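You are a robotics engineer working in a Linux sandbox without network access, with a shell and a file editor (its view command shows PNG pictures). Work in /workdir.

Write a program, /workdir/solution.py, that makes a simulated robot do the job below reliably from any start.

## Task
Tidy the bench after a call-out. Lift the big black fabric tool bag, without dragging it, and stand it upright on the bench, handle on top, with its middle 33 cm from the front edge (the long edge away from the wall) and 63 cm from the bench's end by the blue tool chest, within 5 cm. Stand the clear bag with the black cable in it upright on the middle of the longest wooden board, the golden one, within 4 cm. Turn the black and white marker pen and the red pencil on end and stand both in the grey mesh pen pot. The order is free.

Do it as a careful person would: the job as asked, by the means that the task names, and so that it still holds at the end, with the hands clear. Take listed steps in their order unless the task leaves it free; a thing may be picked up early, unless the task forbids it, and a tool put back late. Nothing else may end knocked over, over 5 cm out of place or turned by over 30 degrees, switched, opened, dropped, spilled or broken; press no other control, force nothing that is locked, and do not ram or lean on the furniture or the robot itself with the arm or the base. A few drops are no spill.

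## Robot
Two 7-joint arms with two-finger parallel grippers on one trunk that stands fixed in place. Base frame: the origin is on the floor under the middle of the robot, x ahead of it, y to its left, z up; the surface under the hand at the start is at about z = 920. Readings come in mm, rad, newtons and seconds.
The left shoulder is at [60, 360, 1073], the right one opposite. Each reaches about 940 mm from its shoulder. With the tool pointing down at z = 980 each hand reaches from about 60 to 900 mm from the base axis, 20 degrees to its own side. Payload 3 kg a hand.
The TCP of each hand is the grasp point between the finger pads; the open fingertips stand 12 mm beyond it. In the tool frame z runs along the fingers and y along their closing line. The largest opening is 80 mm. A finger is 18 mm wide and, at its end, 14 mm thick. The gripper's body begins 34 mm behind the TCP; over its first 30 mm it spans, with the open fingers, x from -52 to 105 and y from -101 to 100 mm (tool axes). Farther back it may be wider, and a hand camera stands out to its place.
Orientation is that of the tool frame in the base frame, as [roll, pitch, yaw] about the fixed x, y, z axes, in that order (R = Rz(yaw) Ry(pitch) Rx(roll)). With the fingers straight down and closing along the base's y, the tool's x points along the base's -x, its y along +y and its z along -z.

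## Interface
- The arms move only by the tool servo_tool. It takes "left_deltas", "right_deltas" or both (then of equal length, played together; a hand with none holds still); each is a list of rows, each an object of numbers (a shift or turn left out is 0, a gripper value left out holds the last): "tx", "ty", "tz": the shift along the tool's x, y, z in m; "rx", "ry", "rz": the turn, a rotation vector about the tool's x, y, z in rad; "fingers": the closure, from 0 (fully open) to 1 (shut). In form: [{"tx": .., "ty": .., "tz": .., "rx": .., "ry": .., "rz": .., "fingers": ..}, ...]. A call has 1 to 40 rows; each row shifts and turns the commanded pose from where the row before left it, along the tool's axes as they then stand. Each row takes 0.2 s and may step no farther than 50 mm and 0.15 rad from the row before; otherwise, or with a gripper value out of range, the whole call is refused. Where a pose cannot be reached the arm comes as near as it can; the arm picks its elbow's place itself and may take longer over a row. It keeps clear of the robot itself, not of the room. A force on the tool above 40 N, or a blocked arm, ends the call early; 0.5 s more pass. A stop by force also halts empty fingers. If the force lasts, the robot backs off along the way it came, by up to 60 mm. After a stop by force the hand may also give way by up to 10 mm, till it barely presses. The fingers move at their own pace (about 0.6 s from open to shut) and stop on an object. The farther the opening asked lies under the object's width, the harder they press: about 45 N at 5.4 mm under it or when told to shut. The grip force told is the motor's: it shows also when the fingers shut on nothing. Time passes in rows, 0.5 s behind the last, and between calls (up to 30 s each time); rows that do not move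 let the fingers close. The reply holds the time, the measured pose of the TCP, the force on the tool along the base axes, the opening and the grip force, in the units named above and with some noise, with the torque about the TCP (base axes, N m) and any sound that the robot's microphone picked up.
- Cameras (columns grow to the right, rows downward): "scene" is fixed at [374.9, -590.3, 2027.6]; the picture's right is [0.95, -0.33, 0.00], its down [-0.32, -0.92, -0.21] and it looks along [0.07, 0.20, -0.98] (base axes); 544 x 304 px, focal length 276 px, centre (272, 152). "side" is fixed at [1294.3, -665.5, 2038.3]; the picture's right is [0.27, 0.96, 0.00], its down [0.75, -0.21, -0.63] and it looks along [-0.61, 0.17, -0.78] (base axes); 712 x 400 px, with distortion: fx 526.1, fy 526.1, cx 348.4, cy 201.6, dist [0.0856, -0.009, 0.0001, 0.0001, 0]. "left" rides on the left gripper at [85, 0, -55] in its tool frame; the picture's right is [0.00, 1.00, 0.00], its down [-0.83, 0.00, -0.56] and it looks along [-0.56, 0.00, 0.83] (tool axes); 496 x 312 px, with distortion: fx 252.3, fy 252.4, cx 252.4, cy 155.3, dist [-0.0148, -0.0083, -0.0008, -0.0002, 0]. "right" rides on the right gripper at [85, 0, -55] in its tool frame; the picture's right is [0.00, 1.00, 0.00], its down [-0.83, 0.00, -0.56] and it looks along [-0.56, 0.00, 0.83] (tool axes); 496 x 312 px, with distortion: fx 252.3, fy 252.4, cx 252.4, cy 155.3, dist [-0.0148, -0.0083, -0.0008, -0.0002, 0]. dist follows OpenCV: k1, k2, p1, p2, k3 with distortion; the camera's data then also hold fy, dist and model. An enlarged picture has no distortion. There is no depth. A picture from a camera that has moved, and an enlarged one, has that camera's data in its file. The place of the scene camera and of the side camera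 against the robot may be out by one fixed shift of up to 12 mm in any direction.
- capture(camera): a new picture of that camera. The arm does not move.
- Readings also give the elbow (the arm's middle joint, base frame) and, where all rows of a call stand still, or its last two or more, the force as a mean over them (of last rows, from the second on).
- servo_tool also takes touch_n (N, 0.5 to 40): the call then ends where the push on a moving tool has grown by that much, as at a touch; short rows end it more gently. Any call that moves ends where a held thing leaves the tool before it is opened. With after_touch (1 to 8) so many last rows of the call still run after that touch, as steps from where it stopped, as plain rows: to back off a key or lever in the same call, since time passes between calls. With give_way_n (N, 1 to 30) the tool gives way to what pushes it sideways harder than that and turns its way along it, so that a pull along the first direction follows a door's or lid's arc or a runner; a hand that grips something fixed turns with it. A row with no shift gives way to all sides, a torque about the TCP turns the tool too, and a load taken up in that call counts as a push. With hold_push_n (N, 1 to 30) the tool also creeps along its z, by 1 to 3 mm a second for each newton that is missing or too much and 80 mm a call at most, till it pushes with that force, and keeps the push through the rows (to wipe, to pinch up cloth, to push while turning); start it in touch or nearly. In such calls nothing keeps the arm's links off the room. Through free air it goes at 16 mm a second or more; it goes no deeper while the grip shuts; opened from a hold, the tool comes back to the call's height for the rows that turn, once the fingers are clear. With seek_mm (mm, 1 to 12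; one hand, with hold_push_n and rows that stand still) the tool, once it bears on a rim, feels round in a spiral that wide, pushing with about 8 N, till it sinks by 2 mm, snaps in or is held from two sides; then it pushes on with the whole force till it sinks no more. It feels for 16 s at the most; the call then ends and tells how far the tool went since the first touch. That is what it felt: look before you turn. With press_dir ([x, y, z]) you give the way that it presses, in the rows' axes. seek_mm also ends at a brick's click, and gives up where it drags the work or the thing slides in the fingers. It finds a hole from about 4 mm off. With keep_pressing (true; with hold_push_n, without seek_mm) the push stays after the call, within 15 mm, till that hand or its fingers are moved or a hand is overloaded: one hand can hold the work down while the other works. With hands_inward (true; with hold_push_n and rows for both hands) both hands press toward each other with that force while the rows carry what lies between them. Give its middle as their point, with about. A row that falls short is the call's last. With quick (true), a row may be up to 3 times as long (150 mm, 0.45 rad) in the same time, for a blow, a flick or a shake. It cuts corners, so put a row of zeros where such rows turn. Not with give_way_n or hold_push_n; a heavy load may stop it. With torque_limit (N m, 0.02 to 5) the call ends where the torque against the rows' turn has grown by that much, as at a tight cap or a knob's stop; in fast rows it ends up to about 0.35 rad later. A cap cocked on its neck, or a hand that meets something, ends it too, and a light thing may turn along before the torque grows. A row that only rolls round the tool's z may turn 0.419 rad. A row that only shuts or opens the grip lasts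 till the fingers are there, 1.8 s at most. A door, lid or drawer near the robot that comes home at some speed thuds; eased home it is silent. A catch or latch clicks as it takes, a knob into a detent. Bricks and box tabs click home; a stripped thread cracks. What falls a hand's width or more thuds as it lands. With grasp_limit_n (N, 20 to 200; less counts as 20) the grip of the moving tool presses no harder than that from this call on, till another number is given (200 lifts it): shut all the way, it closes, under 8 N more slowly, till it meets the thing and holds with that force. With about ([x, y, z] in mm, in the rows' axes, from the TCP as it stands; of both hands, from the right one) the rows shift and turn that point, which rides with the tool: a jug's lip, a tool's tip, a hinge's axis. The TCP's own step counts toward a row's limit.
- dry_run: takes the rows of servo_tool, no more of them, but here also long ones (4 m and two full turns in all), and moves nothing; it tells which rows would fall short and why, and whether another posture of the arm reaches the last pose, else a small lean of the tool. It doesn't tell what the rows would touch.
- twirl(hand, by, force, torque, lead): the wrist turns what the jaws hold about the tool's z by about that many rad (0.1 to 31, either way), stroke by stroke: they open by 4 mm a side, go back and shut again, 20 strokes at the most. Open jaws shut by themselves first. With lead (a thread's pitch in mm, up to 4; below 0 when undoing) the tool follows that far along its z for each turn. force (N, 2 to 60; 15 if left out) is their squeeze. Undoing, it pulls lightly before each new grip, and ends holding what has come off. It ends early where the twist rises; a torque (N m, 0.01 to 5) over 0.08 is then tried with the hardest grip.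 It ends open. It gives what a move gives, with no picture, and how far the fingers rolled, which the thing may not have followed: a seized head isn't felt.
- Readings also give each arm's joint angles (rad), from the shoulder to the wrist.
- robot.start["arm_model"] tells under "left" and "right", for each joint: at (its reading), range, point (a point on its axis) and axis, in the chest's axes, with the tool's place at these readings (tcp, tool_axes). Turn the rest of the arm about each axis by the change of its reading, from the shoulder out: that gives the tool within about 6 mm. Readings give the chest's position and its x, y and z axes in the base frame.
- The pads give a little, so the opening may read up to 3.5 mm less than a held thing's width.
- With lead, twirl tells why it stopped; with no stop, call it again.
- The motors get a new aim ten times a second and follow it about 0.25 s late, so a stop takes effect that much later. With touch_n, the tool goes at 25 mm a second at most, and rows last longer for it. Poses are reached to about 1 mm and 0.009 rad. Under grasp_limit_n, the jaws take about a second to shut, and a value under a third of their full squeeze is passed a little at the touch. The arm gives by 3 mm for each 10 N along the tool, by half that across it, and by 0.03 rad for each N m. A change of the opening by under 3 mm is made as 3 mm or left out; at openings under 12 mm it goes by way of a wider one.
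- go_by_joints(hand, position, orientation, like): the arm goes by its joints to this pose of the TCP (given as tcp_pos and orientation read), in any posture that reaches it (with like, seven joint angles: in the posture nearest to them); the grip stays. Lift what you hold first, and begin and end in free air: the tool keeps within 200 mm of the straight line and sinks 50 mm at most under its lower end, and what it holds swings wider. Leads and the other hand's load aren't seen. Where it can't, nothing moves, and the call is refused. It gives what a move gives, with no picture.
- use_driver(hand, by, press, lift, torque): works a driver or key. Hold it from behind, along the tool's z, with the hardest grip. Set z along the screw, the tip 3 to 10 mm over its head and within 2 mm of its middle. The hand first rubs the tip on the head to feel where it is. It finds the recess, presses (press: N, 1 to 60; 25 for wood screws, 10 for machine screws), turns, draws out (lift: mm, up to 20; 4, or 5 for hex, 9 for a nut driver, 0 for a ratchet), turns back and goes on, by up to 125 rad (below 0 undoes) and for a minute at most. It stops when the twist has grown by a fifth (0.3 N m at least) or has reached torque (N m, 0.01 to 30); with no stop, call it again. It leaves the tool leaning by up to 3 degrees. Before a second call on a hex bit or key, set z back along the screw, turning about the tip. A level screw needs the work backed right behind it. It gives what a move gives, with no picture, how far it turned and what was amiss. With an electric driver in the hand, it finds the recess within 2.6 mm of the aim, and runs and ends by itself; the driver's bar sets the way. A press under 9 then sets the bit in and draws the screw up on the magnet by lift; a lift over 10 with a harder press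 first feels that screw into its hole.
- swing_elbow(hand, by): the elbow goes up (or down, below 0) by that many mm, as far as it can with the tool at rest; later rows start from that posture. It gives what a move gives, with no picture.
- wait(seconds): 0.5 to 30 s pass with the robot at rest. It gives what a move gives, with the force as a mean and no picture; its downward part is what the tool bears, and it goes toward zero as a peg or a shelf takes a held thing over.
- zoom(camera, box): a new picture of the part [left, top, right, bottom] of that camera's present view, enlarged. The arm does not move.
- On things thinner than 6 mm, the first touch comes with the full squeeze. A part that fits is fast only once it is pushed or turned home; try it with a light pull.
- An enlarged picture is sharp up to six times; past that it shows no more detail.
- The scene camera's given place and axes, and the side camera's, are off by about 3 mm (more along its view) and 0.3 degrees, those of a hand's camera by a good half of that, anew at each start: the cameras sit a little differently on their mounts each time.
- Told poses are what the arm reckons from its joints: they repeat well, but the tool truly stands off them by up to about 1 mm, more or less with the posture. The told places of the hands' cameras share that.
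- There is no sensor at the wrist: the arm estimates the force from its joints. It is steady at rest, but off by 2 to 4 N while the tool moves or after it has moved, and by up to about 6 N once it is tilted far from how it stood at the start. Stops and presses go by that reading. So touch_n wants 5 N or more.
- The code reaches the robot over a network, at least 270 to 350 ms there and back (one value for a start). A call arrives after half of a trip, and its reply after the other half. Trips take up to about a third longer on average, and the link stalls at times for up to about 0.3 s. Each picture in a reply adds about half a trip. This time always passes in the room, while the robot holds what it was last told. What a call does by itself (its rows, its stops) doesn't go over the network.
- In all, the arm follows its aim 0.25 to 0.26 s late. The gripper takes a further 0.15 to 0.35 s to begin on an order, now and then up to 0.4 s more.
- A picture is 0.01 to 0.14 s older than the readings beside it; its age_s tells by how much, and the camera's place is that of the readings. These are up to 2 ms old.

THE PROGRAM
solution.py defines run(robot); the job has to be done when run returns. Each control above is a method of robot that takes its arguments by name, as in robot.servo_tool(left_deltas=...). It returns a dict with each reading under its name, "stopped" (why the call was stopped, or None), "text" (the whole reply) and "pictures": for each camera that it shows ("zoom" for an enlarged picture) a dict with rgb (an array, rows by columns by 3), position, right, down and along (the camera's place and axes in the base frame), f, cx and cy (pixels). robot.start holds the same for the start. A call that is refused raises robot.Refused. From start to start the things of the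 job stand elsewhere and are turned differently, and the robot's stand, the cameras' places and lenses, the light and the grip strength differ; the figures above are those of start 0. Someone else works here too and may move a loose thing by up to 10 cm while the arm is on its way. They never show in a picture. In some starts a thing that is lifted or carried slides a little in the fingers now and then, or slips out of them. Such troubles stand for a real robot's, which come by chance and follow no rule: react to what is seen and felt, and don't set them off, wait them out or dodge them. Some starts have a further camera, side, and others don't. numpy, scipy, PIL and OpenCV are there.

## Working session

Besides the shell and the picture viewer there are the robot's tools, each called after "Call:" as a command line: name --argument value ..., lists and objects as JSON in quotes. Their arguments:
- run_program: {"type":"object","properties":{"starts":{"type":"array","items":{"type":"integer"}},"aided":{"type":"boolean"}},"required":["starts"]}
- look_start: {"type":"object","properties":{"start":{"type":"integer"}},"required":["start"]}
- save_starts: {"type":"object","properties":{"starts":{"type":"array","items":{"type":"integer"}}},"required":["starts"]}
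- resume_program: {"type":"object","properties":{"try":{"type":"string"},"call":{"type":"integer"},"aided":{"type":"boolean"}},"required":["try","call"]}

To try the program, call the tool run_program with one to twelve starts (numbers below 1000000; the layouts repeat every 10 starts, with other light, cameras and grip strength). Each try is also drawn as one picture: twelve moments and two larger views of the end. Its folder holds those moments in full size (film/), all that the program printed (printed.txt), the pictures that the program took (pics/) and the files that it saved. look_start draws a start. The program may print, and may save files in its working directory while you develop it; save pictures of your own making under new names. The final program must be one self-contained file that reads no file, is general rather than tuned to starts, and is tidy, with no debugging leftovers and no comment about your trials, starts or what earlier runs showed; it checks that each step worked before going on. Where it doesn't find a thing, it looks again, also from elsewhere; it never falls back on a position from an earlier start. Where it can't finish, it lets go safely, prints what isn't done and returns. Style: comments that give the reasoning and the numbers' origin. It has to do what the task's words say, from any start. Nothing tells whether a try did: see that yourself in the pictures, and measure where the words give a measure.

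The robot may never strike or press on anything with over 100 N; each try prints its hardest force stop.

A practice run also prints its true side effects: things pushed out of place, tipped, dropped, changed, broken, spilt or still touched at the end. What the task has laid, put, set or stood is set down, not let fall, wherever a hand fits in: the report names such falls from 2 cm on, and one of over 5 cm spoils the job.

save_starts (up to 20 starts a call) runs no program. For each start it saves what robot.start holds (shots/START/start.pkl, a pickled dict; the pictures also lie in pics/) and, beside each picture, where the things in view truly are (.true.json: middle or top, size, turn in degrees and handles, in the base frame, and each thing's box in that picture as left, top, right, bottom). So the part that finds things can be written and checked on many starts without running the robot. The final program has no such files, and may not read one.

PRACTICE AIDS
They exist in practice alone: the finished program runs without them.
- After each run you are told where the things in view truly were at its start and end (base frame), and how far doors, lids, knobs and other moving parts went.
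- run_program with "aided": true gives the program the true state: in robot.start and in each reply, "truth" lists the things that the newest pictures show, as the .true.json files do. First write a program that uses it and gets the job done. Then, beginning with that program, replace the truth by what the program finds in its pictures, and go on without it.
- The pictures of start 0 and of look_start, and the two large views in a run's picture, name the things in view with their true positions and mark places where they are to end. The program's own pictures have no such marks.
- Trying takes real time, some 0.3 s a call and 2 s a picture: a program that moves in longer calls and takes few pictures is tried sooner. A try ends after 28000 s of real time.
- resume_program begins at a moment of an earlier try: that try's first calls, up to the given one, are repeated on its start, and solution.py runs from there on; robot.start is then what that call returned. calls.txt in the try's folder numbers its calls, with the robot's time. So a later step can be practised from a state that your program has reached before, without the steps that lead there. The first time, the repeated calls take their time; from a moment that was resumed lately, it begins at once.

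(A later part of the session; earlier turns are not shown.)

```bash
cd /workdir; ls; ls src runs | head -80; wc -l src/*.py solution.py
```

```text
build.py
dev
ds.py
ed.py
exp.py
fitshape.py
fitshape2.py
geo.py
lg.py
lib0.py
lv.py
mont.py
offline.py
pics
runs
shots
slips.py
solution.py
src
src_ctx3
src_ctx4
src_ctx5
src_ctx6
start0
summ.py
t1.py
t10.py
t11.py
t12.py
t13.py
t14.py
t15.py
t16.py
t17.py
t18.py
t19.py
t2.py
t20.py
t21.py
t22.py
t23.py
t24.py
t25.py
t26.py
t27.py
t28.py
t29.py
t3.py
t30.py
t31.py
t32.py
t33.py
t34.py
t35.py
t36.py
t37.py
t38.py
t39.py
t4.py
t40.py
t41.py
t5.py
t6.py
t7.py
t8.py
tile.py
v
runs:
002_start0
003_start0
004_start0
005_start0
006_start0
006_start1
007_start0
007_start11
007_start2
007_start3
007_start4
007_start5
008_start0
009_start0
010_start11
011_start11
012_start10
012_start12
012_start13
012_start14
012_start15
012_start16
012_start17
012_start18
012_start19
012_start6
012_start7
012_start8
013_start1
013_start4
014_start0
014_start11
014_start14
014_start2
014_start3
014_start5
014_start6
014_start7
014_start8
014_start9
015_start6
016_start6
017_start14
017_start21
017_start22
017_start25
017_start28
017_start3
017_start30
017_start33
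017_start4
017_start6
017_start7
017_start9
018_start9
019_start0
019_start14
019_start2
019_start21
019_start33
019_start5
019_start6
019_start7
019_start8
019_start9
020_start1
020_start4
020_start7
020_start9
021_start14
021_start27
021_start33
021_start40
021_start41
021_start42
021_start46
021_start49
021_start5
021_start8
    21 src/00_head.py
    28 src/05_measures.py
   108 src/10_geometry.py
    52 src/15_places.py
    78 src/20_arm.py
   276 src/30_motion.py
   108 src/40_pictures.py
   252 src/45_finding.py
   369 src/60_plans.py
    34 src/65_views.py
   147 src/68_eyes.py
   353 src/70_job.py
  1845 solution.py
  3671 total
```

```bash
cd /workdir; cp -r src src_ctx7; cp solution.py final_ctx7.py; sed -n 1,620p solution.py
```

```text
"""Tidies the bench: moves the tool bag, stands the cable bag on the golden board, and puts two pens in the pot.

In this file "bag" is the black tool bag and "pouch" is the clear bag with the cable. Lengths are in mm,
angles in rad and forces in N, all in the robot's base frame.

Finding: the cameras give no depth, but the things' shapes and the bench's height are known. So a thing's
outline is projected into pictures taken from several sides, and moved till it matches their colour steps.
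Planning: each step offers many grasps and ways. They are followed with the arm's model among blocks that
stand for the things, and the one with the most room and joint travel is taken.
Doing: a thing is looked at once more just before it is taken, and each grip is checked by the fingers'
opening. All is carried low and set down by touch. After a step the thing is found anew, and the step is
repeated from whatever state it has left till the pictures show that it is done.
"""
from contextlib import suppress
from copy import copy
from dataclasses import dataclass, replace
from itertools import product

import cv2
import numpy as np
from scipy.spatial.transform import Rotation

# The robot's figures.
HANDS = ("left", "right")
BENCH_Z = 920.0
POLE = np.array([-152.0, 0.0, 0.0])       # the camera pole between the arms, 50 mm thick
CAMERA_IN_TOOL = np.array([85.0, 0.0, -55.0])
CAMERA_SLANT = np.arctan2(0.56, 0.83)     # a hand's camera looks this far off the tool's z, towards -x
FULL_OPENING = 80.0
PAD_REACH, PAD_HALF_WIDTH = 12.0, 9.0     # a pad's far corners, from the TCP

# The task's figures.
BAG_FROM_FRONT, BAG_FROM_END = 330.0, 630.0
BAG_TOLERANCE, POUCH_TOLERANCE = 50.0, 40.0
SIGHT_ERROR = 8.0                         # kept in hand for what the cameras may be out by

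# The things' sizes, measured in pictures. A thing's frame lies under its middle, with x along it.
BAG_HALF = (135.0, 128.0)
BAG_BODY_HEIGHT, BAG_HEIGHT = 215.0, 245.0
BAG_MIDDLE = np.array([0.0, 0.0, 122.0])
HANDLE = np.array([0.0, 58.5, 235.0])     # the middle of the handle's bar, which runs along x
HANDLE_THICKNESS = 12.0
BAG_PIVOT = np.array([0.0, -100.0, 0.0])  # on the bottom edge that is farthest from the handle
BAG_HANG = np.radians(18)                 # the handle is off the middle, so the bag hangs this aslant
BAG_WEIGHT = 25.0
POUCH_HALF, POUCH_HEIGHT = (52.0, 42.0), 200.0
POUCH_TOP, POUCH_TAPER = 53.0, 0.57       # it is a wedge: this thick at the top, and this much more for each mm down
BOARD_HALF, BOARD_HEIGHT = (150.0, 70.0), 18.0
POT_RADIUS, POT_HEIGHT, POT_FLOOR = 40.0, 98.0, 5.0
PENS = {"marker": (135.0, 9.0), "pencil": (172.0, 4.0)}     # length, radius


UP = np.array([0.0, 0.0, 1.0])


def unit(v):
    v = np.asarray(v, float)
    return v / np.linalg.norm(v, axis=-1, keepdims=True)


def heading(yaw):
    """The level unit vector that points along yaw."""
    return np.stack([np.cos(yaw), np.sin(yaw), np.zeros_like(yaw, float)], -1)


def bearing(v):
    return float(np.arctan2(v[1], v[0]))


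def wrap(angle, period=2 * np.pi):
    return (angle + period / 2) % period - period / 2


def level(v):
    """The part of v that lies in the bench's plane."""
    return np.asarray(v, float) * [1.0, 1.0, 0.0]


def gap(a, b):
    """The distance of two points as seen from above."""
    return float(np.linalg.norm(level(a) - level(b)))


def pose(position, z, x):
    """The 4 x 4 frame at position with this z axis, and an x axis as near to x as can be."""
    z = unit(z)
    x = unit(x - z * np.dot(z, x))
    frame = np.eye(4)
    frame[:3] = np.column_stack([x, np.cross(z, x), z, position])
    return frame


def upright(position, yaw):
    return pose(position, UP, heading(yaw))


def shifted(frame, by):
    frame = frame.copy()
    frame[..., :3, 3] += by
    return frame


def turned(frame, axis, angle, about):
    """The frame, turned about the line that runs along axis through the point about."""
    move = np.eye(4)
    move[:3, :3] = Rotation.from_rotvec(unit(axis) * angle).as_matrix()
    move[:3, 3] = about - move[:3, :3] @ about
    return move @ frame


def carried(frame, points):
    """Points given in frames (..., 4, 4), in the base frame: (..., number of points, 3)."""
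    return np.asarray(points, float) @ np.swapaxes(frame[..., :3, :3], -1, -2) + frame[..., None, :3, 3]


def turn_between(a, b):
    """The rotation vector, in a's own axes, that takes frames a to frames b."""
    change = np.swapaxes(a[..., :3, :3], -1, -2) @ b[..., :3, :3]
    return Rotation.from_matrix(change.reshape(-1, 3, 3)).as_rotvec().reshape(change.shape[:-1])


def between(a, b, step, turn):
    """Evenly spaced frames from a (left out) to b, at most step mm and turn rad apart."""
    spin, shift = turn_between(a, b), b[..., :3, 3] - a[..., :3, 3]
    count = int(np.ceil(max(np.linalg.norm(shift, axis=-1).max() / step,
                            np.linalg.norm(spin, axis=-1).max() / turn, 1e-6)))
    frames = []
    for share in np.arange(1, count + 1) / count:
        frame = shifted(a, shift * share)
        part = Rotation.from_rotvec(spin.reshape(-1, 3) * share).as_matrix()
        frame[..., :3, :3] = a[..., :3, :3] @ part.reshape(a[..., :3, :3].shape)
        frames.append(frame)
    return frames


@dataclass
class Block:
    """Room that something takes up: a prism that stands on the bench, with rounded corners."""
    middle: np.ndarray
    yaw: float
    half: tuple
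    top: float
    rounding: float = 0.0

    def distance(self, points):
        offset = points - self.middle
        along = np.abs(offset @ heading(self.yaw)) - self.half[0]
        across = np.abs(offset @ heading(self.yaw + np.pi / 2)) - self.half[1]
        aside = (np.hypot(np.maximum(along, 0), np.maximum(across, 0))
                 + np.minimum(np.maximum(along, across), 0) - self.rounding)
        above = points[..., 2] - self.top
        return np.hypot(np.maximum(aside, 0), np.maximum(above, 0)) + np.minimum(np.maximum(aside, above), 0)


def clearance(centres, radii, blocks):
    """The least room between balls (..., number, 3) and the blocks."""
    room = np.full(centres.shape[:-2], np.inf)
    for block in blocks:
        room = np.minimum(room, (block.distance(centres) - radii).min(-1))
    return room


def frames_at(rows, height):
    """The frames of a thing that rests at this height, for rows of (x, y, yaw, pitch).

    Only the pouch is ever pitched: it then stands on a short side of its base.
    """
    frames = np.tile(np.eye(4), (len(rows), 1, 1))
    frames[:, :3, :3] = Rotation.from_euler("ZY", rows[:, 2:]).as_matrix()
    middles = height + POUCH_HEIGHT / 2 * np.cos(rows[:, 3]) + POUCH_HALF[0] * np.abs(np.sin(rows[:, 3]))
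    frames[:, :3, 3] = np.column_stack([rows[:, :2], middles]) - POUCH_HEIGHT / 2 * frames[:, :3, 2]
    return frames


@dataclass
class Place:
    """Where a thing is: the point under its middle, and the way that its x axis points."""
    foot: np.ndarray
    yaw: float = 0.0
    pitch: float = 0.0
    score: float = 1.0

    @property
    def row(self):
        return np.array([*self.foot[:2], self.yaw, self.pitch])

    @property
    def frame(self):
        return frames_at(self.row[None], self.foot[2])[0]

    @property
    def surroundings(self):
        """Where the thing may be after someone has moved it."""
        return Block(self.foot, 0.0, (130, 130), BENCH_Z + BAG_HEIGHT)


@dataclass
class Bench:
    corner: np.ndarray      # where the front edge meets the end by the tool chest
    inward: np.ndarray      # from the front edge towards the wall
    along: np.ndarray       # from that end along the bench

    def point(self, from_front, from_end):
        return self.corner + from_front * self.inward + from_end * self.along

    def depth(self, points):
        return (points - self.corner) @ self.inward

    @property
    def work_area(self):
        """The bench's free wing, up to the clutter along the wall."""
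        return Block(self.point(380, 750), bearing(self.inward), (390, 750), BENCH_Z + BAG_HEIGHT)


def hand_balls(opening):
    """Balls (x, y, z, radius; tool frame) that cover the hand, as measured in its pictures."""
    balls = [(0, y, z, 22) for y in range(-81, 82, 27) for z in (-54, -78, -100)]   # palm
    balls += [(-36, 0, -62, 27), (93, 0, -66, 23), (55, 0, -85, 14)]               # box, camera, stalk
    balls += [(0, y, -128, 28) for y in (-65, 65)] + [(0, 0, z, 48) for z in (-140, -190, -245)]
    balls += [(0, side * (opening / 2 + 15), -22, 13) for side in (-1, 1)]          # fingers
    balls += [(0, side * (opening / 2 + 7), 2, 11) for side in (-1, 1)]
    return np.array(balls, float)


class Arm:
    """One arm's kinematics from robot.start["arm_model"]; every method takes many postures at once."""

    LINK_RADII = np.array([70, 70, 68, 68, 68, 65, 62, 55, 55], float)
    LEAST_BEND = 0.62      # the arm is stretched straight at an elbow reading of 0.47 rad

    def __init__(self, model, chest):
        self.at = np.array(model["at"])
        self.low, self.high = np.array(model["range"]).T
        self.low[3] = self.LEAST_BEND - 0.05
        self.points = carried(chest, model["point"])
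        self.axes = unit(model["axis"]) @ chest[:3, :3].T
        x, _, z = np.array(model["tool_axes"]) @ chest[:3, :3].T
        self.tool = pose(carried(chest, [model["tcp"]])[0], z, x)
        self.shoulder = self.points[0]
        self.column = Block(level(self.shoulder), 0.0, (0, 0), self.shoulder[2] + 40, 85)
        self.skews = np.cross(np.eye(3), self.axes[:, None, :])
        # Seeds for the inverse: the start posture with the shoulder, upper arm and wrist turned about.
        random = np.random.default_rng(0)
        self.seeds = self.at + random.uniform(-1, 1, (8, 7)) * [1.0, 0.3, 1.3, 0.3, 1.3, 0.5, 0.0]
        self.seeds[:, 6] = (self.low[6] + self.high[6]) / 2 + np.resize([-1.7, 1.7], 8)

    def forward(self, q):
        """The joints' points and axes, and the tool's frame."""
        spin, shift = np.tile(np.eye(3), (len(q), 1, 1)), np.zeros((len(q), 3))
        points, axes = np.empty((2, len(q), 7, 3))
        for joint, skew in enumerate(self.skews):
            points[:, joint] = spin @ self.points[joint] + shift
            axes[:, joint] = spin @ self.axes[joint]
            angle = (q[:, joint] - self.at[joint])[:, None, None]
            spin = spin @ (np.eye(3) + np.sin(angle) * skew + (1 - np.cos(angle)) * (skew @ skew))
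            shift = points[:, joint] - spin @ self.points[joint]
        tool = np.tile(np.eye(4), (len(q), 1, 1))
        tool[:, :3] = spin @ self.tool[:3]
        tool[:, :3, 3] += shift
        return points, axes, tool

    def solve(self, q, goals, rounds, centring=0.0):
        """Damped least squares from q towards the goal frames: the postures, and which got there."""
        scale = 300.0       # mm of shift that weigh as much as one rad of turn
        for done in range(rounds + 1):
            points, axes, tool = self.forward(q)
            spin = (tool[:, :3, :3] @ turn_between(tool, goals)[..., None])[..., 0]
            error = np.hstack([(goals - tool)[:, :3, 3] / scale, spin])
            if done == rounds:
                return q, np.linalg.norm(error, axis=1) < 0.006
            jacobian = np.concatenate([np.cross(axes, tool[:, None, :3, 3] - points) / scale, axes], 2)
            off_centre = (2 * q - self.low - self.high) / (self.high - self.low)
            drift = -centring * off_centre ** 3 * (done < rounds - 4)
            missing = error - np.einsum("nji,nj->ni", jacobian, drift)
            square = np.swapaxes(jacobian, 1, 2) @ jacobian + 1e-3 * np.eye(6)
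            step = drift + (jacobian @ np.linalg.solve(square, missing[..., None]))[..., 0]
            step /= np.maximum(np.abs(step).max(1, keepdims=True) / 0.5, 1)
            q = np.clip(q + step, self.low, self.high)

    def slack(self, q):
        """How far the joint that is nearest to its stop can still turn."""
        return np.minimum(q - self.low, self.high - q).min(-1)

    def links(self, q):
        """The centres of balls (LINK_RADII) that cover the arm from shoulder to wrist, and the tool's frame."""
        points, axes, tool = self.forward(q)
        shoulder, upper, elbow, wrist = (points[:, joint] for joint in (1, 2, 3, 4))
        forearm = wrist - elbow
        centres = [shoulder, (shoulder + upper) / 2, elbow + 40 * axes[:, 3], elbow - 40 * axes[:, 3],
                   elbow + forearm * 0.35, elbow + forearm * 0.7, wrist,
                   wrist + 65 * axes[:, 5], wrist - 65 * axes[:, 5]]
        return np.stack(centres, 1), tool


class Trouble(Exception):
    """A step did not go as planned; the message says what was seen or felt."""


class NoWay(Trouble):
    """A step cannot be begun as things are, so it is no use trying it again at once."""


class Caught(Exception):
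    """A hand cannot get free, so the arms must not move on."""


@dataclass
class Plan:
    hand: str
    frames: np.ndarray      # the tool's key frames, in their order
    first: np.ndarray       # the postures at the first and the last of them
    last: np.ndarray
    merit: float            # 1 with ample room and joint travel, less for all that is tight or costly
    detail: object = None

    def likeness(self, other):
        """1 if both plans take the same hand to the same place, 2 if in the same posture, too; else 0."""
        same = (self.hand == other.hand and self.frames.shape == other.frames.shape
                and np.allclose(self.frames[:2, :3], other.frames[:2, :3], atol=[0.15, 0.15, 0.15, 15], rtol=0))
        return same * (2 if np.abs(self.first - other.first).max() < 0.5 else 1)


def other_hand(hand):
    return HANDS[1 - HANDS.index(hand)]


class Body:
    """Plans and makes the arms' moves. One arm works at a time, while the other is parked."""

    CRUISE = BENCH_Z + 260      # an empty hand travels above the tallest thing, wherever that may have been put

    def __init__(self, robot, layout):
        self.robot, self.layout = robot, layout
        self.readings = robot.start
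        x, _, z = np.array(robot.start["chest axes"])
        chest = pose(robot.start["chest position"], z, x)
        self.arms = {hand: Arm(robot.start["arm_model"][hand], chest) for hand in HANDS}
        self.load = {hand: np.empty((0, 4)) for hand in HANDS}     # balls round what a hand holds
        self.parking = {hand: self.posture(hand) for hand in HANDS}
        self.parked = set()
        self.holding = None     # the hand that holds something
        self.tried = []         # plans that were begun or refused; their likes count for less from then on

    def frame(self, hand):
        frame = np.eye(4)
        frame[:3, :3] = Rotation.from_euler("xyz", self.readings[f"{hand}_orientation"]).as_matrix()
        frame[:3, 3] = self.readings[f"{hand}_tcp_pos"]
        return frame

    def is_at(self, hand, frame):
        here = self.frame(hand)
        return np.linalg.norm((here - frame)[:3, 3]) < 12 and np.linalg.norm(turn_between(here, frame)) < 0.1

    def posture(self, hand):
        return np.array(self.readings[f"{hand}_joint angles"], float)

    def opening(self, hand):
        return self.readings[f"{hand}_width"]

    def force(self, hand):
        return np.array(self.readings[f"{hand}_force"], float)

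    # ---- planning

    def room(self, hand, q, blocks, balls, other_posture):
        """The least room (mm) that the arm and these balls on its tool have at the postures q."""
        arm = self.arms[hand]
        links, tool = arm.links(q)
        on_tool = carried(tool, balls[:, :3])
        centres = np.concatenate([links[:, 2:], on_tool], 1)
        radii = np.concatenate([Arm.LINK_RADII[2:], balls[:, 3]])
        # The links keep a hand's width above the bench, for the low clutter that is not modelled.
        room = np.minimum(clearance(centres, radii, blocks),
                          (links[:, 2:, 2] - Arm.LINK_RADII[2:]).min(1) - BENCH_Z - 60)
        trunk = [each.column for each in self.arms.values()] + [Block(POLE, 0.0, (0, 0), 3000, 30)]
        room = np.minimum(room, clearance(centres, radii, trunk))
        own = np.linalg.norm(on_tool[:, :, None] - links[:, None, :4], axis=-1)
        room = np.minimum(room, (own - balls[:, 3, None] - Arm.LINK_RADII[:4]).min((1, 2)))
        other_links, other_tool = self.arms[other_hand(hand)].links(other_posture[None])
        # Two big balls are enough for the idle hand.
        idle = np.vstack([other_links[0], carried(other_tool[0], [(0, 0, -60), (0, 0, -200)])])
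        idle_radii = np.append(Arm.LINK_RADII, [125, 80])
        apart = np.linalg.norm(centres[:, :, None] - idle, axis=-1) - radii[:, None] - idle_radii
        return np.minimum(room, apart.min((1, 2)) - 20)

    def plans(self, hand, options, blocks, opening, good=0.75):
        """Plans, best first, for options of (cost, key frames, detail).

        Each option is tried from several postures and followed the way the servo would, with the least
        joint motion. Cheap options come first, and the search ends once a plan has the merit good.
        """
        if not options:
            return []
        arm, balls = self.arms[hand], hand_balls(opening)
        keys = np.array([option[1] for option in options], float)
        centres = carried(keys, balls[:, :3])
        # The robot may hold a hand as far as 70 mm off the other arm's shoulder.
        crowding = 1 - clearance(centres, balls[:, 3], [self.arms[other_hand(hand)].column]).min(1) / 70
        costs = np.array([option[0] for option in options]) + 0.5 * np.maximum(crowding, 0)
        # An arm reaches about 940 mm.
        usable = np.flatnonzero((np.linalg.norm(keys[..., :3, 3] - arm.shoulder, axis=-1).max(1) < 945)
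                                & (clearance(centres, balls[:, 3], blocks).min(1) > 3))
        usable = usable[np.argsort(costs[usable], kind="stable")]
        seeds = np.vstack([self.posture(hand), arm.seeds])
        found = []
        for begin in range(0, len(usable), 48):
            index = np.repeat(usable[begin:begin + 48], len(seeds))
            if found and found[0].merit > min(good, 0.9 - costs[index[0]]):
                break
            q, alive = arm.solve(np.resize(seeds, (len(index), 7)), keys[index, 0], 30, centring=0.2)
            path = [keys[usable[begin:begin + 48], 0]]
            for key in np.swapaxes(keys[usable[begin:begin + 48], 1:], 0, 1):
                path += between(path[-1], key, 45, 0.25)
            first, ease, which = q.copy(), np.ones(len(q)), np.arange(len(q))
            for frames in path:
                which, q = which[alive], q[alive]
                if not len(which):
                    break
                before = q
                q, alive = arm.solve(q, frames[which // len(seeds)], 3)
                room, slack = self.room(hand, q, blocks, balls, self.parking[other_hand(hand)]), arm.slack(q)
                alive &= (room > 3) & (slack > 0.04) & (np.abs(q - before).max(1) < 0.6)
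                # 25 mm of room and 0.3 rad of joint travel count as ample: the model is true to 6 mm.
                ease[which] = np.minimum(ease[which], np.minimum(room / 25, slack / 0.3))
            for at, last in zip(which[alive[:len(which)]], q[alive[:len(which)]]):
                merit = ease[at] - costs[index[at]] - 0.015 * np.linalg.norm(first[at] - self.posture(hand))
                found.append(Plan(hand, keys[index[at]], first[at], last, merit, options[index[at]][2]))
                found[-1].merit -= 0.25 * sum(map(found[-1].likeness, self.tried))
            found.sort(key=lambda plan: -plan.merit)
        return found

    def route(self, hand, goal, blocks, cruise):
        """Postures that lead to the goal by straight lines in joint space, or None."""
        arm, start, other = self.arms[hand], self.posture(hand), self.posture(other_hand(hand))
        balls = np.vstack([hand_balls(FULL_OPENING), self.load[hand]])
        ends = self.room(hand, np.array([start, goal]), blocks, balls, other) - 2

        def clear(stops):
            q = np.vstack([np.linspace(a, b, int(np.abs(b - a).max() / 0.05) + 2) for a, b in zip(stops, stops[1:])])
            # Away from its ends a way keeps 45 mm of room; near them it needs only the room that they have.
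            needed = np.minimum(ends[0] + 40 * np.abs(q - start).max(1) ** 2,
                                ends[1] + 40 * np.abs(q - goal).max(1) ** 2)
            # From a low end it climbs to the cruising height at 45 degrees or more.
            tools = arm.forward(q)[2]
            lowest = (carried(tools, balls[:, :3])[..., 2] - balls[:, 3]).min(1)
            slopes = [lowest[end] - 20 + np.linalg.norm((tools - tools[end])[:, :2, 3], axis=1) for end in (0, -1)]
            return (np.all(lowest >= np.minimum(np.minimum(*slopes), cruise))
                    and np.all(self.room(hand, q, blocks, balls, other) >= np.minimum(needed, 45)))

        if clear([start, goal]):
            return [goal]
        for rise in (80, 160, 260):
            raised = shifted(arm.forward(np.array([start, goal]))[2], rise * UP)
            high = arm.solve(np.array([start, goal]), raised, 12)[0]
            for stops in ([high[0], goal], [high[1], goal], [high[0], high[1], goal]):
                if clear([start] + stops):
                    return stops
        random = np.random.default_rng(0)
        vias = np.clip((start + goal) / 2 + random.normal(0, 0.6, (300, 7)), arm.low + 0.1, arm.high - 0.1)
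        vias = vias[self.room(hand, vias, blocks, balls, other) > 80]
        for via in sorted(vias, key=lambda q: np.linalg.norm(q - start) + np.linalg.norm(q - goal))[:60]:
            for stops in ([via, goal], [high[0], via, high[1], goal]):
                if clear([start] + stops):
                    return stops
        return None

    # ---- moving

    def call(self, control, **arguments):
        """Runs a control that moves, keeps its readings and returns why it stopped early, if it did."""
        try:
            self.readings = getattr(self.robot, control)(**arguments)
        except self.robot.Refused as refusal:
            return f"refused: {refusal}"
        stopped = self.readings["stopped"]
        if self.holding and ("left the tool" in (stopped or "") or self.opening(self.holding) < 2):
            self.holding = None
            raise Trouble("it has slipped out of the fingers")
        return stopped

    def travel(self, hand, goal):
        """Goes to a posture through free air, high up if it can; returns whether it got there."""
        # What a hand holds is carried low, so that it has not far to fall.
        for cruise in (BENCH_Z,) if len(self.load[hand]) else (self.CRUISE, BENCH_Z):
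            stops = self.route(hand, goal, self.layout.blocks(floor=30 if len(self.load[hand]) else 100), cruise)
            if stops is not None:
                break
        else:
            return False
        self.parked.discard(hand)
        for stop in stops:
            # Short legs keep the robot's own way close to the line that was checked.
            legs = int(np.abs(stop - self.posture(hand)).max() / 1.0) + 1
            if not all(self.leg(hand, q) for q in np.linspace(self.posture(hand), stop, legs + 1)[1:]):
                return False
        return True

    def leg(self, hand, q, halvings=2):
        """A move by the joints; where the robot refuses it, in halves, and at last by the servo."""
        frame = self.arms[hand].forward(q[None])[2][0]
        stopped = self.call("go_by_joints", hand=hand, position=frame[:3, 3].tolist(), like=q.tolist(),
                            orientation=Rotation.from_matrix(frame[:3, :3]).as_euler("xyz").tolist())
        if stopped and not stopped.startswith("refused"):
            raise Trouble(stopped)
        if stopped and halvings:
            return self.leg(hand, (self.posture(hand) + q) / 2, halvings - 1) and self.leg(hand, q, halvings - 1)
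        return not stopped or (not self.feel(hand, [frame]) and self.is_at(hand, frame))

    def park(self, hand):
        if hand not in self.parked and not self.travel(hand, self.parking[hand]):
            raise Trouble(f"the {hand} arm has no clear way back")
        self.parked.add(hand)

    def begin(self, planner):
        """Goes to the start of the planner's best plan that the robot can follow; returns that plan, or None."""
        for _ in range(10):
            plan = max(planner(), key=lambda plan: plan.merit, default=None)
            if plan is None:
                break
            self.park(other_hand(plan.hand))
            if self.travel(plan.hand, plan.first) and self.reaches(plan.hand, plan.frames):
                return plan
            self.tried.append(plan)
        return None

    def reaches(self, hand, frames):
        """Asks the robot whether it can take the tool through these frames."""
        if len(frames) == 1:
            return True
        rows = self.rows(hand, frames, 120, 0.5)[:40]
        return "fall short" not in self.robot.dry_run(**{f"{hand}_deltas": rows})["text"]

    def rows(self, hand, frames, step, turn):
        """The servo's rows for straight lines through the frames, at most step mm and turn rad each."""
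        path = [self.frame(hand)]
        for frame in frames:
            path += between(path[-1], frame, step, turn)
        rows = []
        for a, b in zip(path, path[1:]):
            change = np.append(a[:3, :3].T @ (b - a)[:3, 3] / 1000, turn_between(a, b))
            rows.append(dict(zip(("tx", "ty", "tz", "rx", "ry", "rz"), change.tolist())))
        return rows

    def feel(self, hand, frames, step=25.0, turn=0.1, **options):
        """Moves through the frames by step mm in each 0.2 s; returns why it stopped early, if it did."""
        rows = self.rows(hand, frames, step, turn)
        for begin in range(0, len(rows), 40):       # a call takes 40 rows
            stopped = self.call("servo_tool", **{f"{hand}_deltas": rows[begin:begin + 40]}, **options)
            if stopped:
                return stopped
        return None

    def glide(self, hand, frames, step=25.0, turn=0.1, **options):
        """Like feel, for a move that has to get to its end."""
        stopped = self.feel(hand, frames, step, turn, **options)
        if stopped:
            raise Trouble(stopped)
        if not self.is_at(hand, frames[-1]):
            raise Trouble(f"the {hand} arm has fallen short")

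    def grip(self, hand, opening, **options):
        """Drives the fingers to this opening, or on to what is between them; returns the opening then."""
        closure = float(np.clip(1 - opening / FULL_OPENING, 0, 1))
        self.call("servo_tool", **{f"{hand}_deltas": [{"fingers": closure}]}, **options)
        return self.opening(hand)

    def weigh(self, hand):
        """The weight that the hand bears (N), read at rest."""
        self.call("wait", seconds=0.6)
        return -self.force(hand)[2]


class View:
    """A picture with its camera, turned into maps of the colours that tell the things from the bench.

    The maps are logarithms of ratios, so a step in them does not depend on exposure or colour cast.
    What is hidden or outside the picture reads NaN.
    """

    def __init__(self, picture, opening=None):
        self.position = np.array(picture["position"], float)
        self.axes = np.array([picture[name] for name in ("right", "down", "along")], float)
        self.focus = np.array([picture["f"], picture.get("fy", picture["f"])], float)
        self.centre = np.array([picture["cx"], picture["cy"]], float) - 0.5
        self.distortion = (0, 0) if picture.get("dist") is None else picture["dist"]
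        self.on_hand = opening is not None
        red, green, blue = cv2.split(cv2.GaussianBlur(np.asarray(picture["rgb"], np.float32), (0, 0), 0.7))
        # Wood is much redder than blue; black, grey and white things and the floor are not.
        wood = np.maximum(red - 0.7 * blue, 0)
        grey = -np.log(wood / max(np.percentile(wood, 92), 40) + 0.25)
        # The 15 added to each channel drowns the grain in dark parts.
        red, green, blue = (np.log(channel + 15) for channel in (red, green, blue))
        # Film and mesh take the yellow out of the wood behind them, even where that is overexposed.
        gold = 2 * green - red - blue
        self.maps = dict(grey=grey, gold=gold, veil=grey - 2 * gold, red=red - green - gold, white=blue, black=-green)
        self.hidden = np.zeros_like(red)
        if self.on_hand:
            # The fingers reach up to 0.28 focal lengths under the middle; their pads are 105 mm away.
            rows, columns = np.indices(red.shape)
            self.hidden[(rows > self.centre[1] + 0.28 * self.focus[1])
                        & (np.abs(columns - self.centre[0]) > (opening / 2 - 4) / 105 * self.focus[0])] = np.nan

    def project(self, points):
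        """The pixels of points (..., 3), and their depths."""
        local = (np.asarray(points, float) - self.position) @ self.axes.T
        depth = np.maximum(local[..., 2], 20.0)
        ray = local[..., :2] / depth[..., None]
        square = np.minimum((ray ** 2).sum(-1, keepdims=True), 2.0)
        ray = ray * (1 + self.distortion[0] * square + self.distortion[1] * square ** 2)
        return (ray * self.focus + self.centre).astype(np.float32), depth

    def read(self, colour, pixels):
        """A map's values at pixels (rows, columns, 2)."""
        pixels = pixels.astype(np.float32)
        return cv2.remap(self.maps[colour], pixels, None, cv2.INTER_LINEAR) + cv2.remap(
            self.hidden, pixels, None, cv2.INTER_LINEAR, borderValue=np.nan)

    def without(self, point_sets):
        """This view with all that is behind the convex hulls of these sets of points hidden."""
        view = copy(self)
```

```bash
cd /workdir; cat build.py; cat slips.py; cat dev/hooks.py
```

```text
"""build.py final | spy | truth"""
import sys,glob
mode=sys.argv[1]; parts=[]
for f in sorted(glob.glob('/workdir/src/*.py')):
    if mode=='truth' and f.split('/')[-1][0] in '45': continue
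    if mode=='truth' and '70_job' in f: parts.append(open('/workdir/dev/eyes_truth.py').read())
    if mode=='truth' and '68_' in f: continue
    parts.append(open(f).read())
if mode=='spy': parts.append(open('/workdir/dev/hooks.py').read())
if mode!='final': parts.append(open('/workdir/dev/wrap.py').read())
text='\n\n\n'.join(p.strip('\n') for p in parts)+'\n'
text=text.replace('Rotation\n\n\n# The robot','Rotation\n\n# The robot')
open('/workdir/solution.py','w').write(text); compile(text,'solution.py','exec'); print(len(text.split('\n')),'lines')
"""slips.py glob : takes, slips, slides, mover"""
import glob,sys,re
for r in sorted(glob.glob('runs/'+sys.argv[1]+'/full.txt')):
    out=[]
    for l in open(r):
        m=re.search(r'take (\w+).*F=([\d.]+)',l)
        if m: out.append(m[1]+('('+m[2][:2]+')' if m[1]=='bag' else '')); continue
        if 'left the tool' in l and '! call' in l: out.append('SLIP'+re.search(r'call (\d+)',l)[1])
        elif 'in hand' in l: out.append('slide')
        elif 'no longer' in l: out.append('MOVED-'+l.split()[2])
        elif 'dry run' in l: out.append('dry')
        elif '~ call' in l and 'pouch moved' in l: out.append('t'+re.search(r'tilt (\d+)',l)[1])
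        elif l.startswith('Trouble') and 'slipped' not in l: out.append('['+l[9:40].strip()+']')
    print(r[5:-9],' '.join(out)[:330])
def _err(job_robot,name,place):
    t=job_robot.T.get(name)
    if t is None or place is None: return 'none'
    look=LOOKS[name]; e=np.linalg.inv(upright(np.array(t['centre'][:2]+[920.]),np.radians(t['yaw'])))@np.append(place.foot,1)
    return f"{e[0]:.0f},{e[1]:.0f},{np.degrees(wrap(place.yaw-np.radians(t['yaw']),look.period)) if look.period else 0:.0f}° s{place.score:.2f}"
def _hook(cls,meth,after=None,tag=None):
    old=getattr(cls,meth)
    def new(self,*a,**k):
        spy=self.body.robot
        if tag: spy.tag=tag(*a)
        r=old(self,*a,**k)
        if after: after(self,spy,r,*a)
        return r
    setattr(cls,meth,new)
_last={}
_search=search
def search(look,views,area):
    r=_search(look,views,area); _last['r']=r; return r
def _ex(self,spy,r,name,guess,*a):
    f=self.layout.places[name] if r else (_last['r'] or [None])[0]
    print(f"  c{spy.n} examine {name} guess[{_err(spy,name,guess)}] -> {'ok' if r else 'NO'} [{_err(spy,name,f)}] n={len(r or [])}")
_hook(Eyes,'examine',_ex,lambda n,*a:'examine '+n)
_hook(Eyes,'glance',lambda s,spy,r,h,n:print(f"  c{spy.n} glance {n} [{_err(spy,n,r)}]"),lambda h,n:'glance '+n)
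_hook(Eyes,'survey',lambda s,spy,r:print(f"  c{spy.n} survey"),lambda:'survey')
_hook(Eyes,'sweep',lambda s,spy,r:print(f"  c{spy.n} sweep"),lambda:'sweep')
def _fb(self,spy,r):
    b=spy.T.get('bench wing top')
    if b: 
        g=np.array(b['top'])-155*heading(np.radians(b['yaw']+90)); print(f"  c{spy.n} bench goal error {gap(self.layout.bench.point(330,630),g):.0f}")
_hook(Eyes,'find_bench',_fb)
_pip=pen_in_pot
def pen_in_pot(name,pot,views):
    r=_pip(name,pot,views); t=_SPY[0].T.get(name)
    print(f"  pen_in_pot {name} s{r[1]:.2f}", t and f"err {np.round((r[0][0]+r[0][1])/2-t['centre'])} true off {gap(t['centre'],pot.foot):.0f}"); return r
_hook(Job,'take',lambda s,spy,r,h,n,*a:print(f"  c{spy.n} take {n} {h} w={r} F={s.body.readings[h+'_gripper_force']}"))
_begin=Job.begin
def _b(self,name,planner):
    p=_begin(self,name,planner); print(f"  c{self.body.robot.n} begin {name} {p.hand} {np.round(np.degrees(np.arcsin(p.detail[1][0,2])))*np.sign(p.detail[1][0,0]) if name in PENS and p.detail else ''} merit {p.merit:.2f} t={self.body.readings['t']:.0f}"); return p
Job.begin=_b
_reaches=Body.reaches
def _r(self,hand,frames):
    r=_reaches(self,hand,frames)
    if not r: print(f"  c{self.robot.n} dry run: NO", self.robot.text[:200])
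    return r
Body.reaches=_r
```

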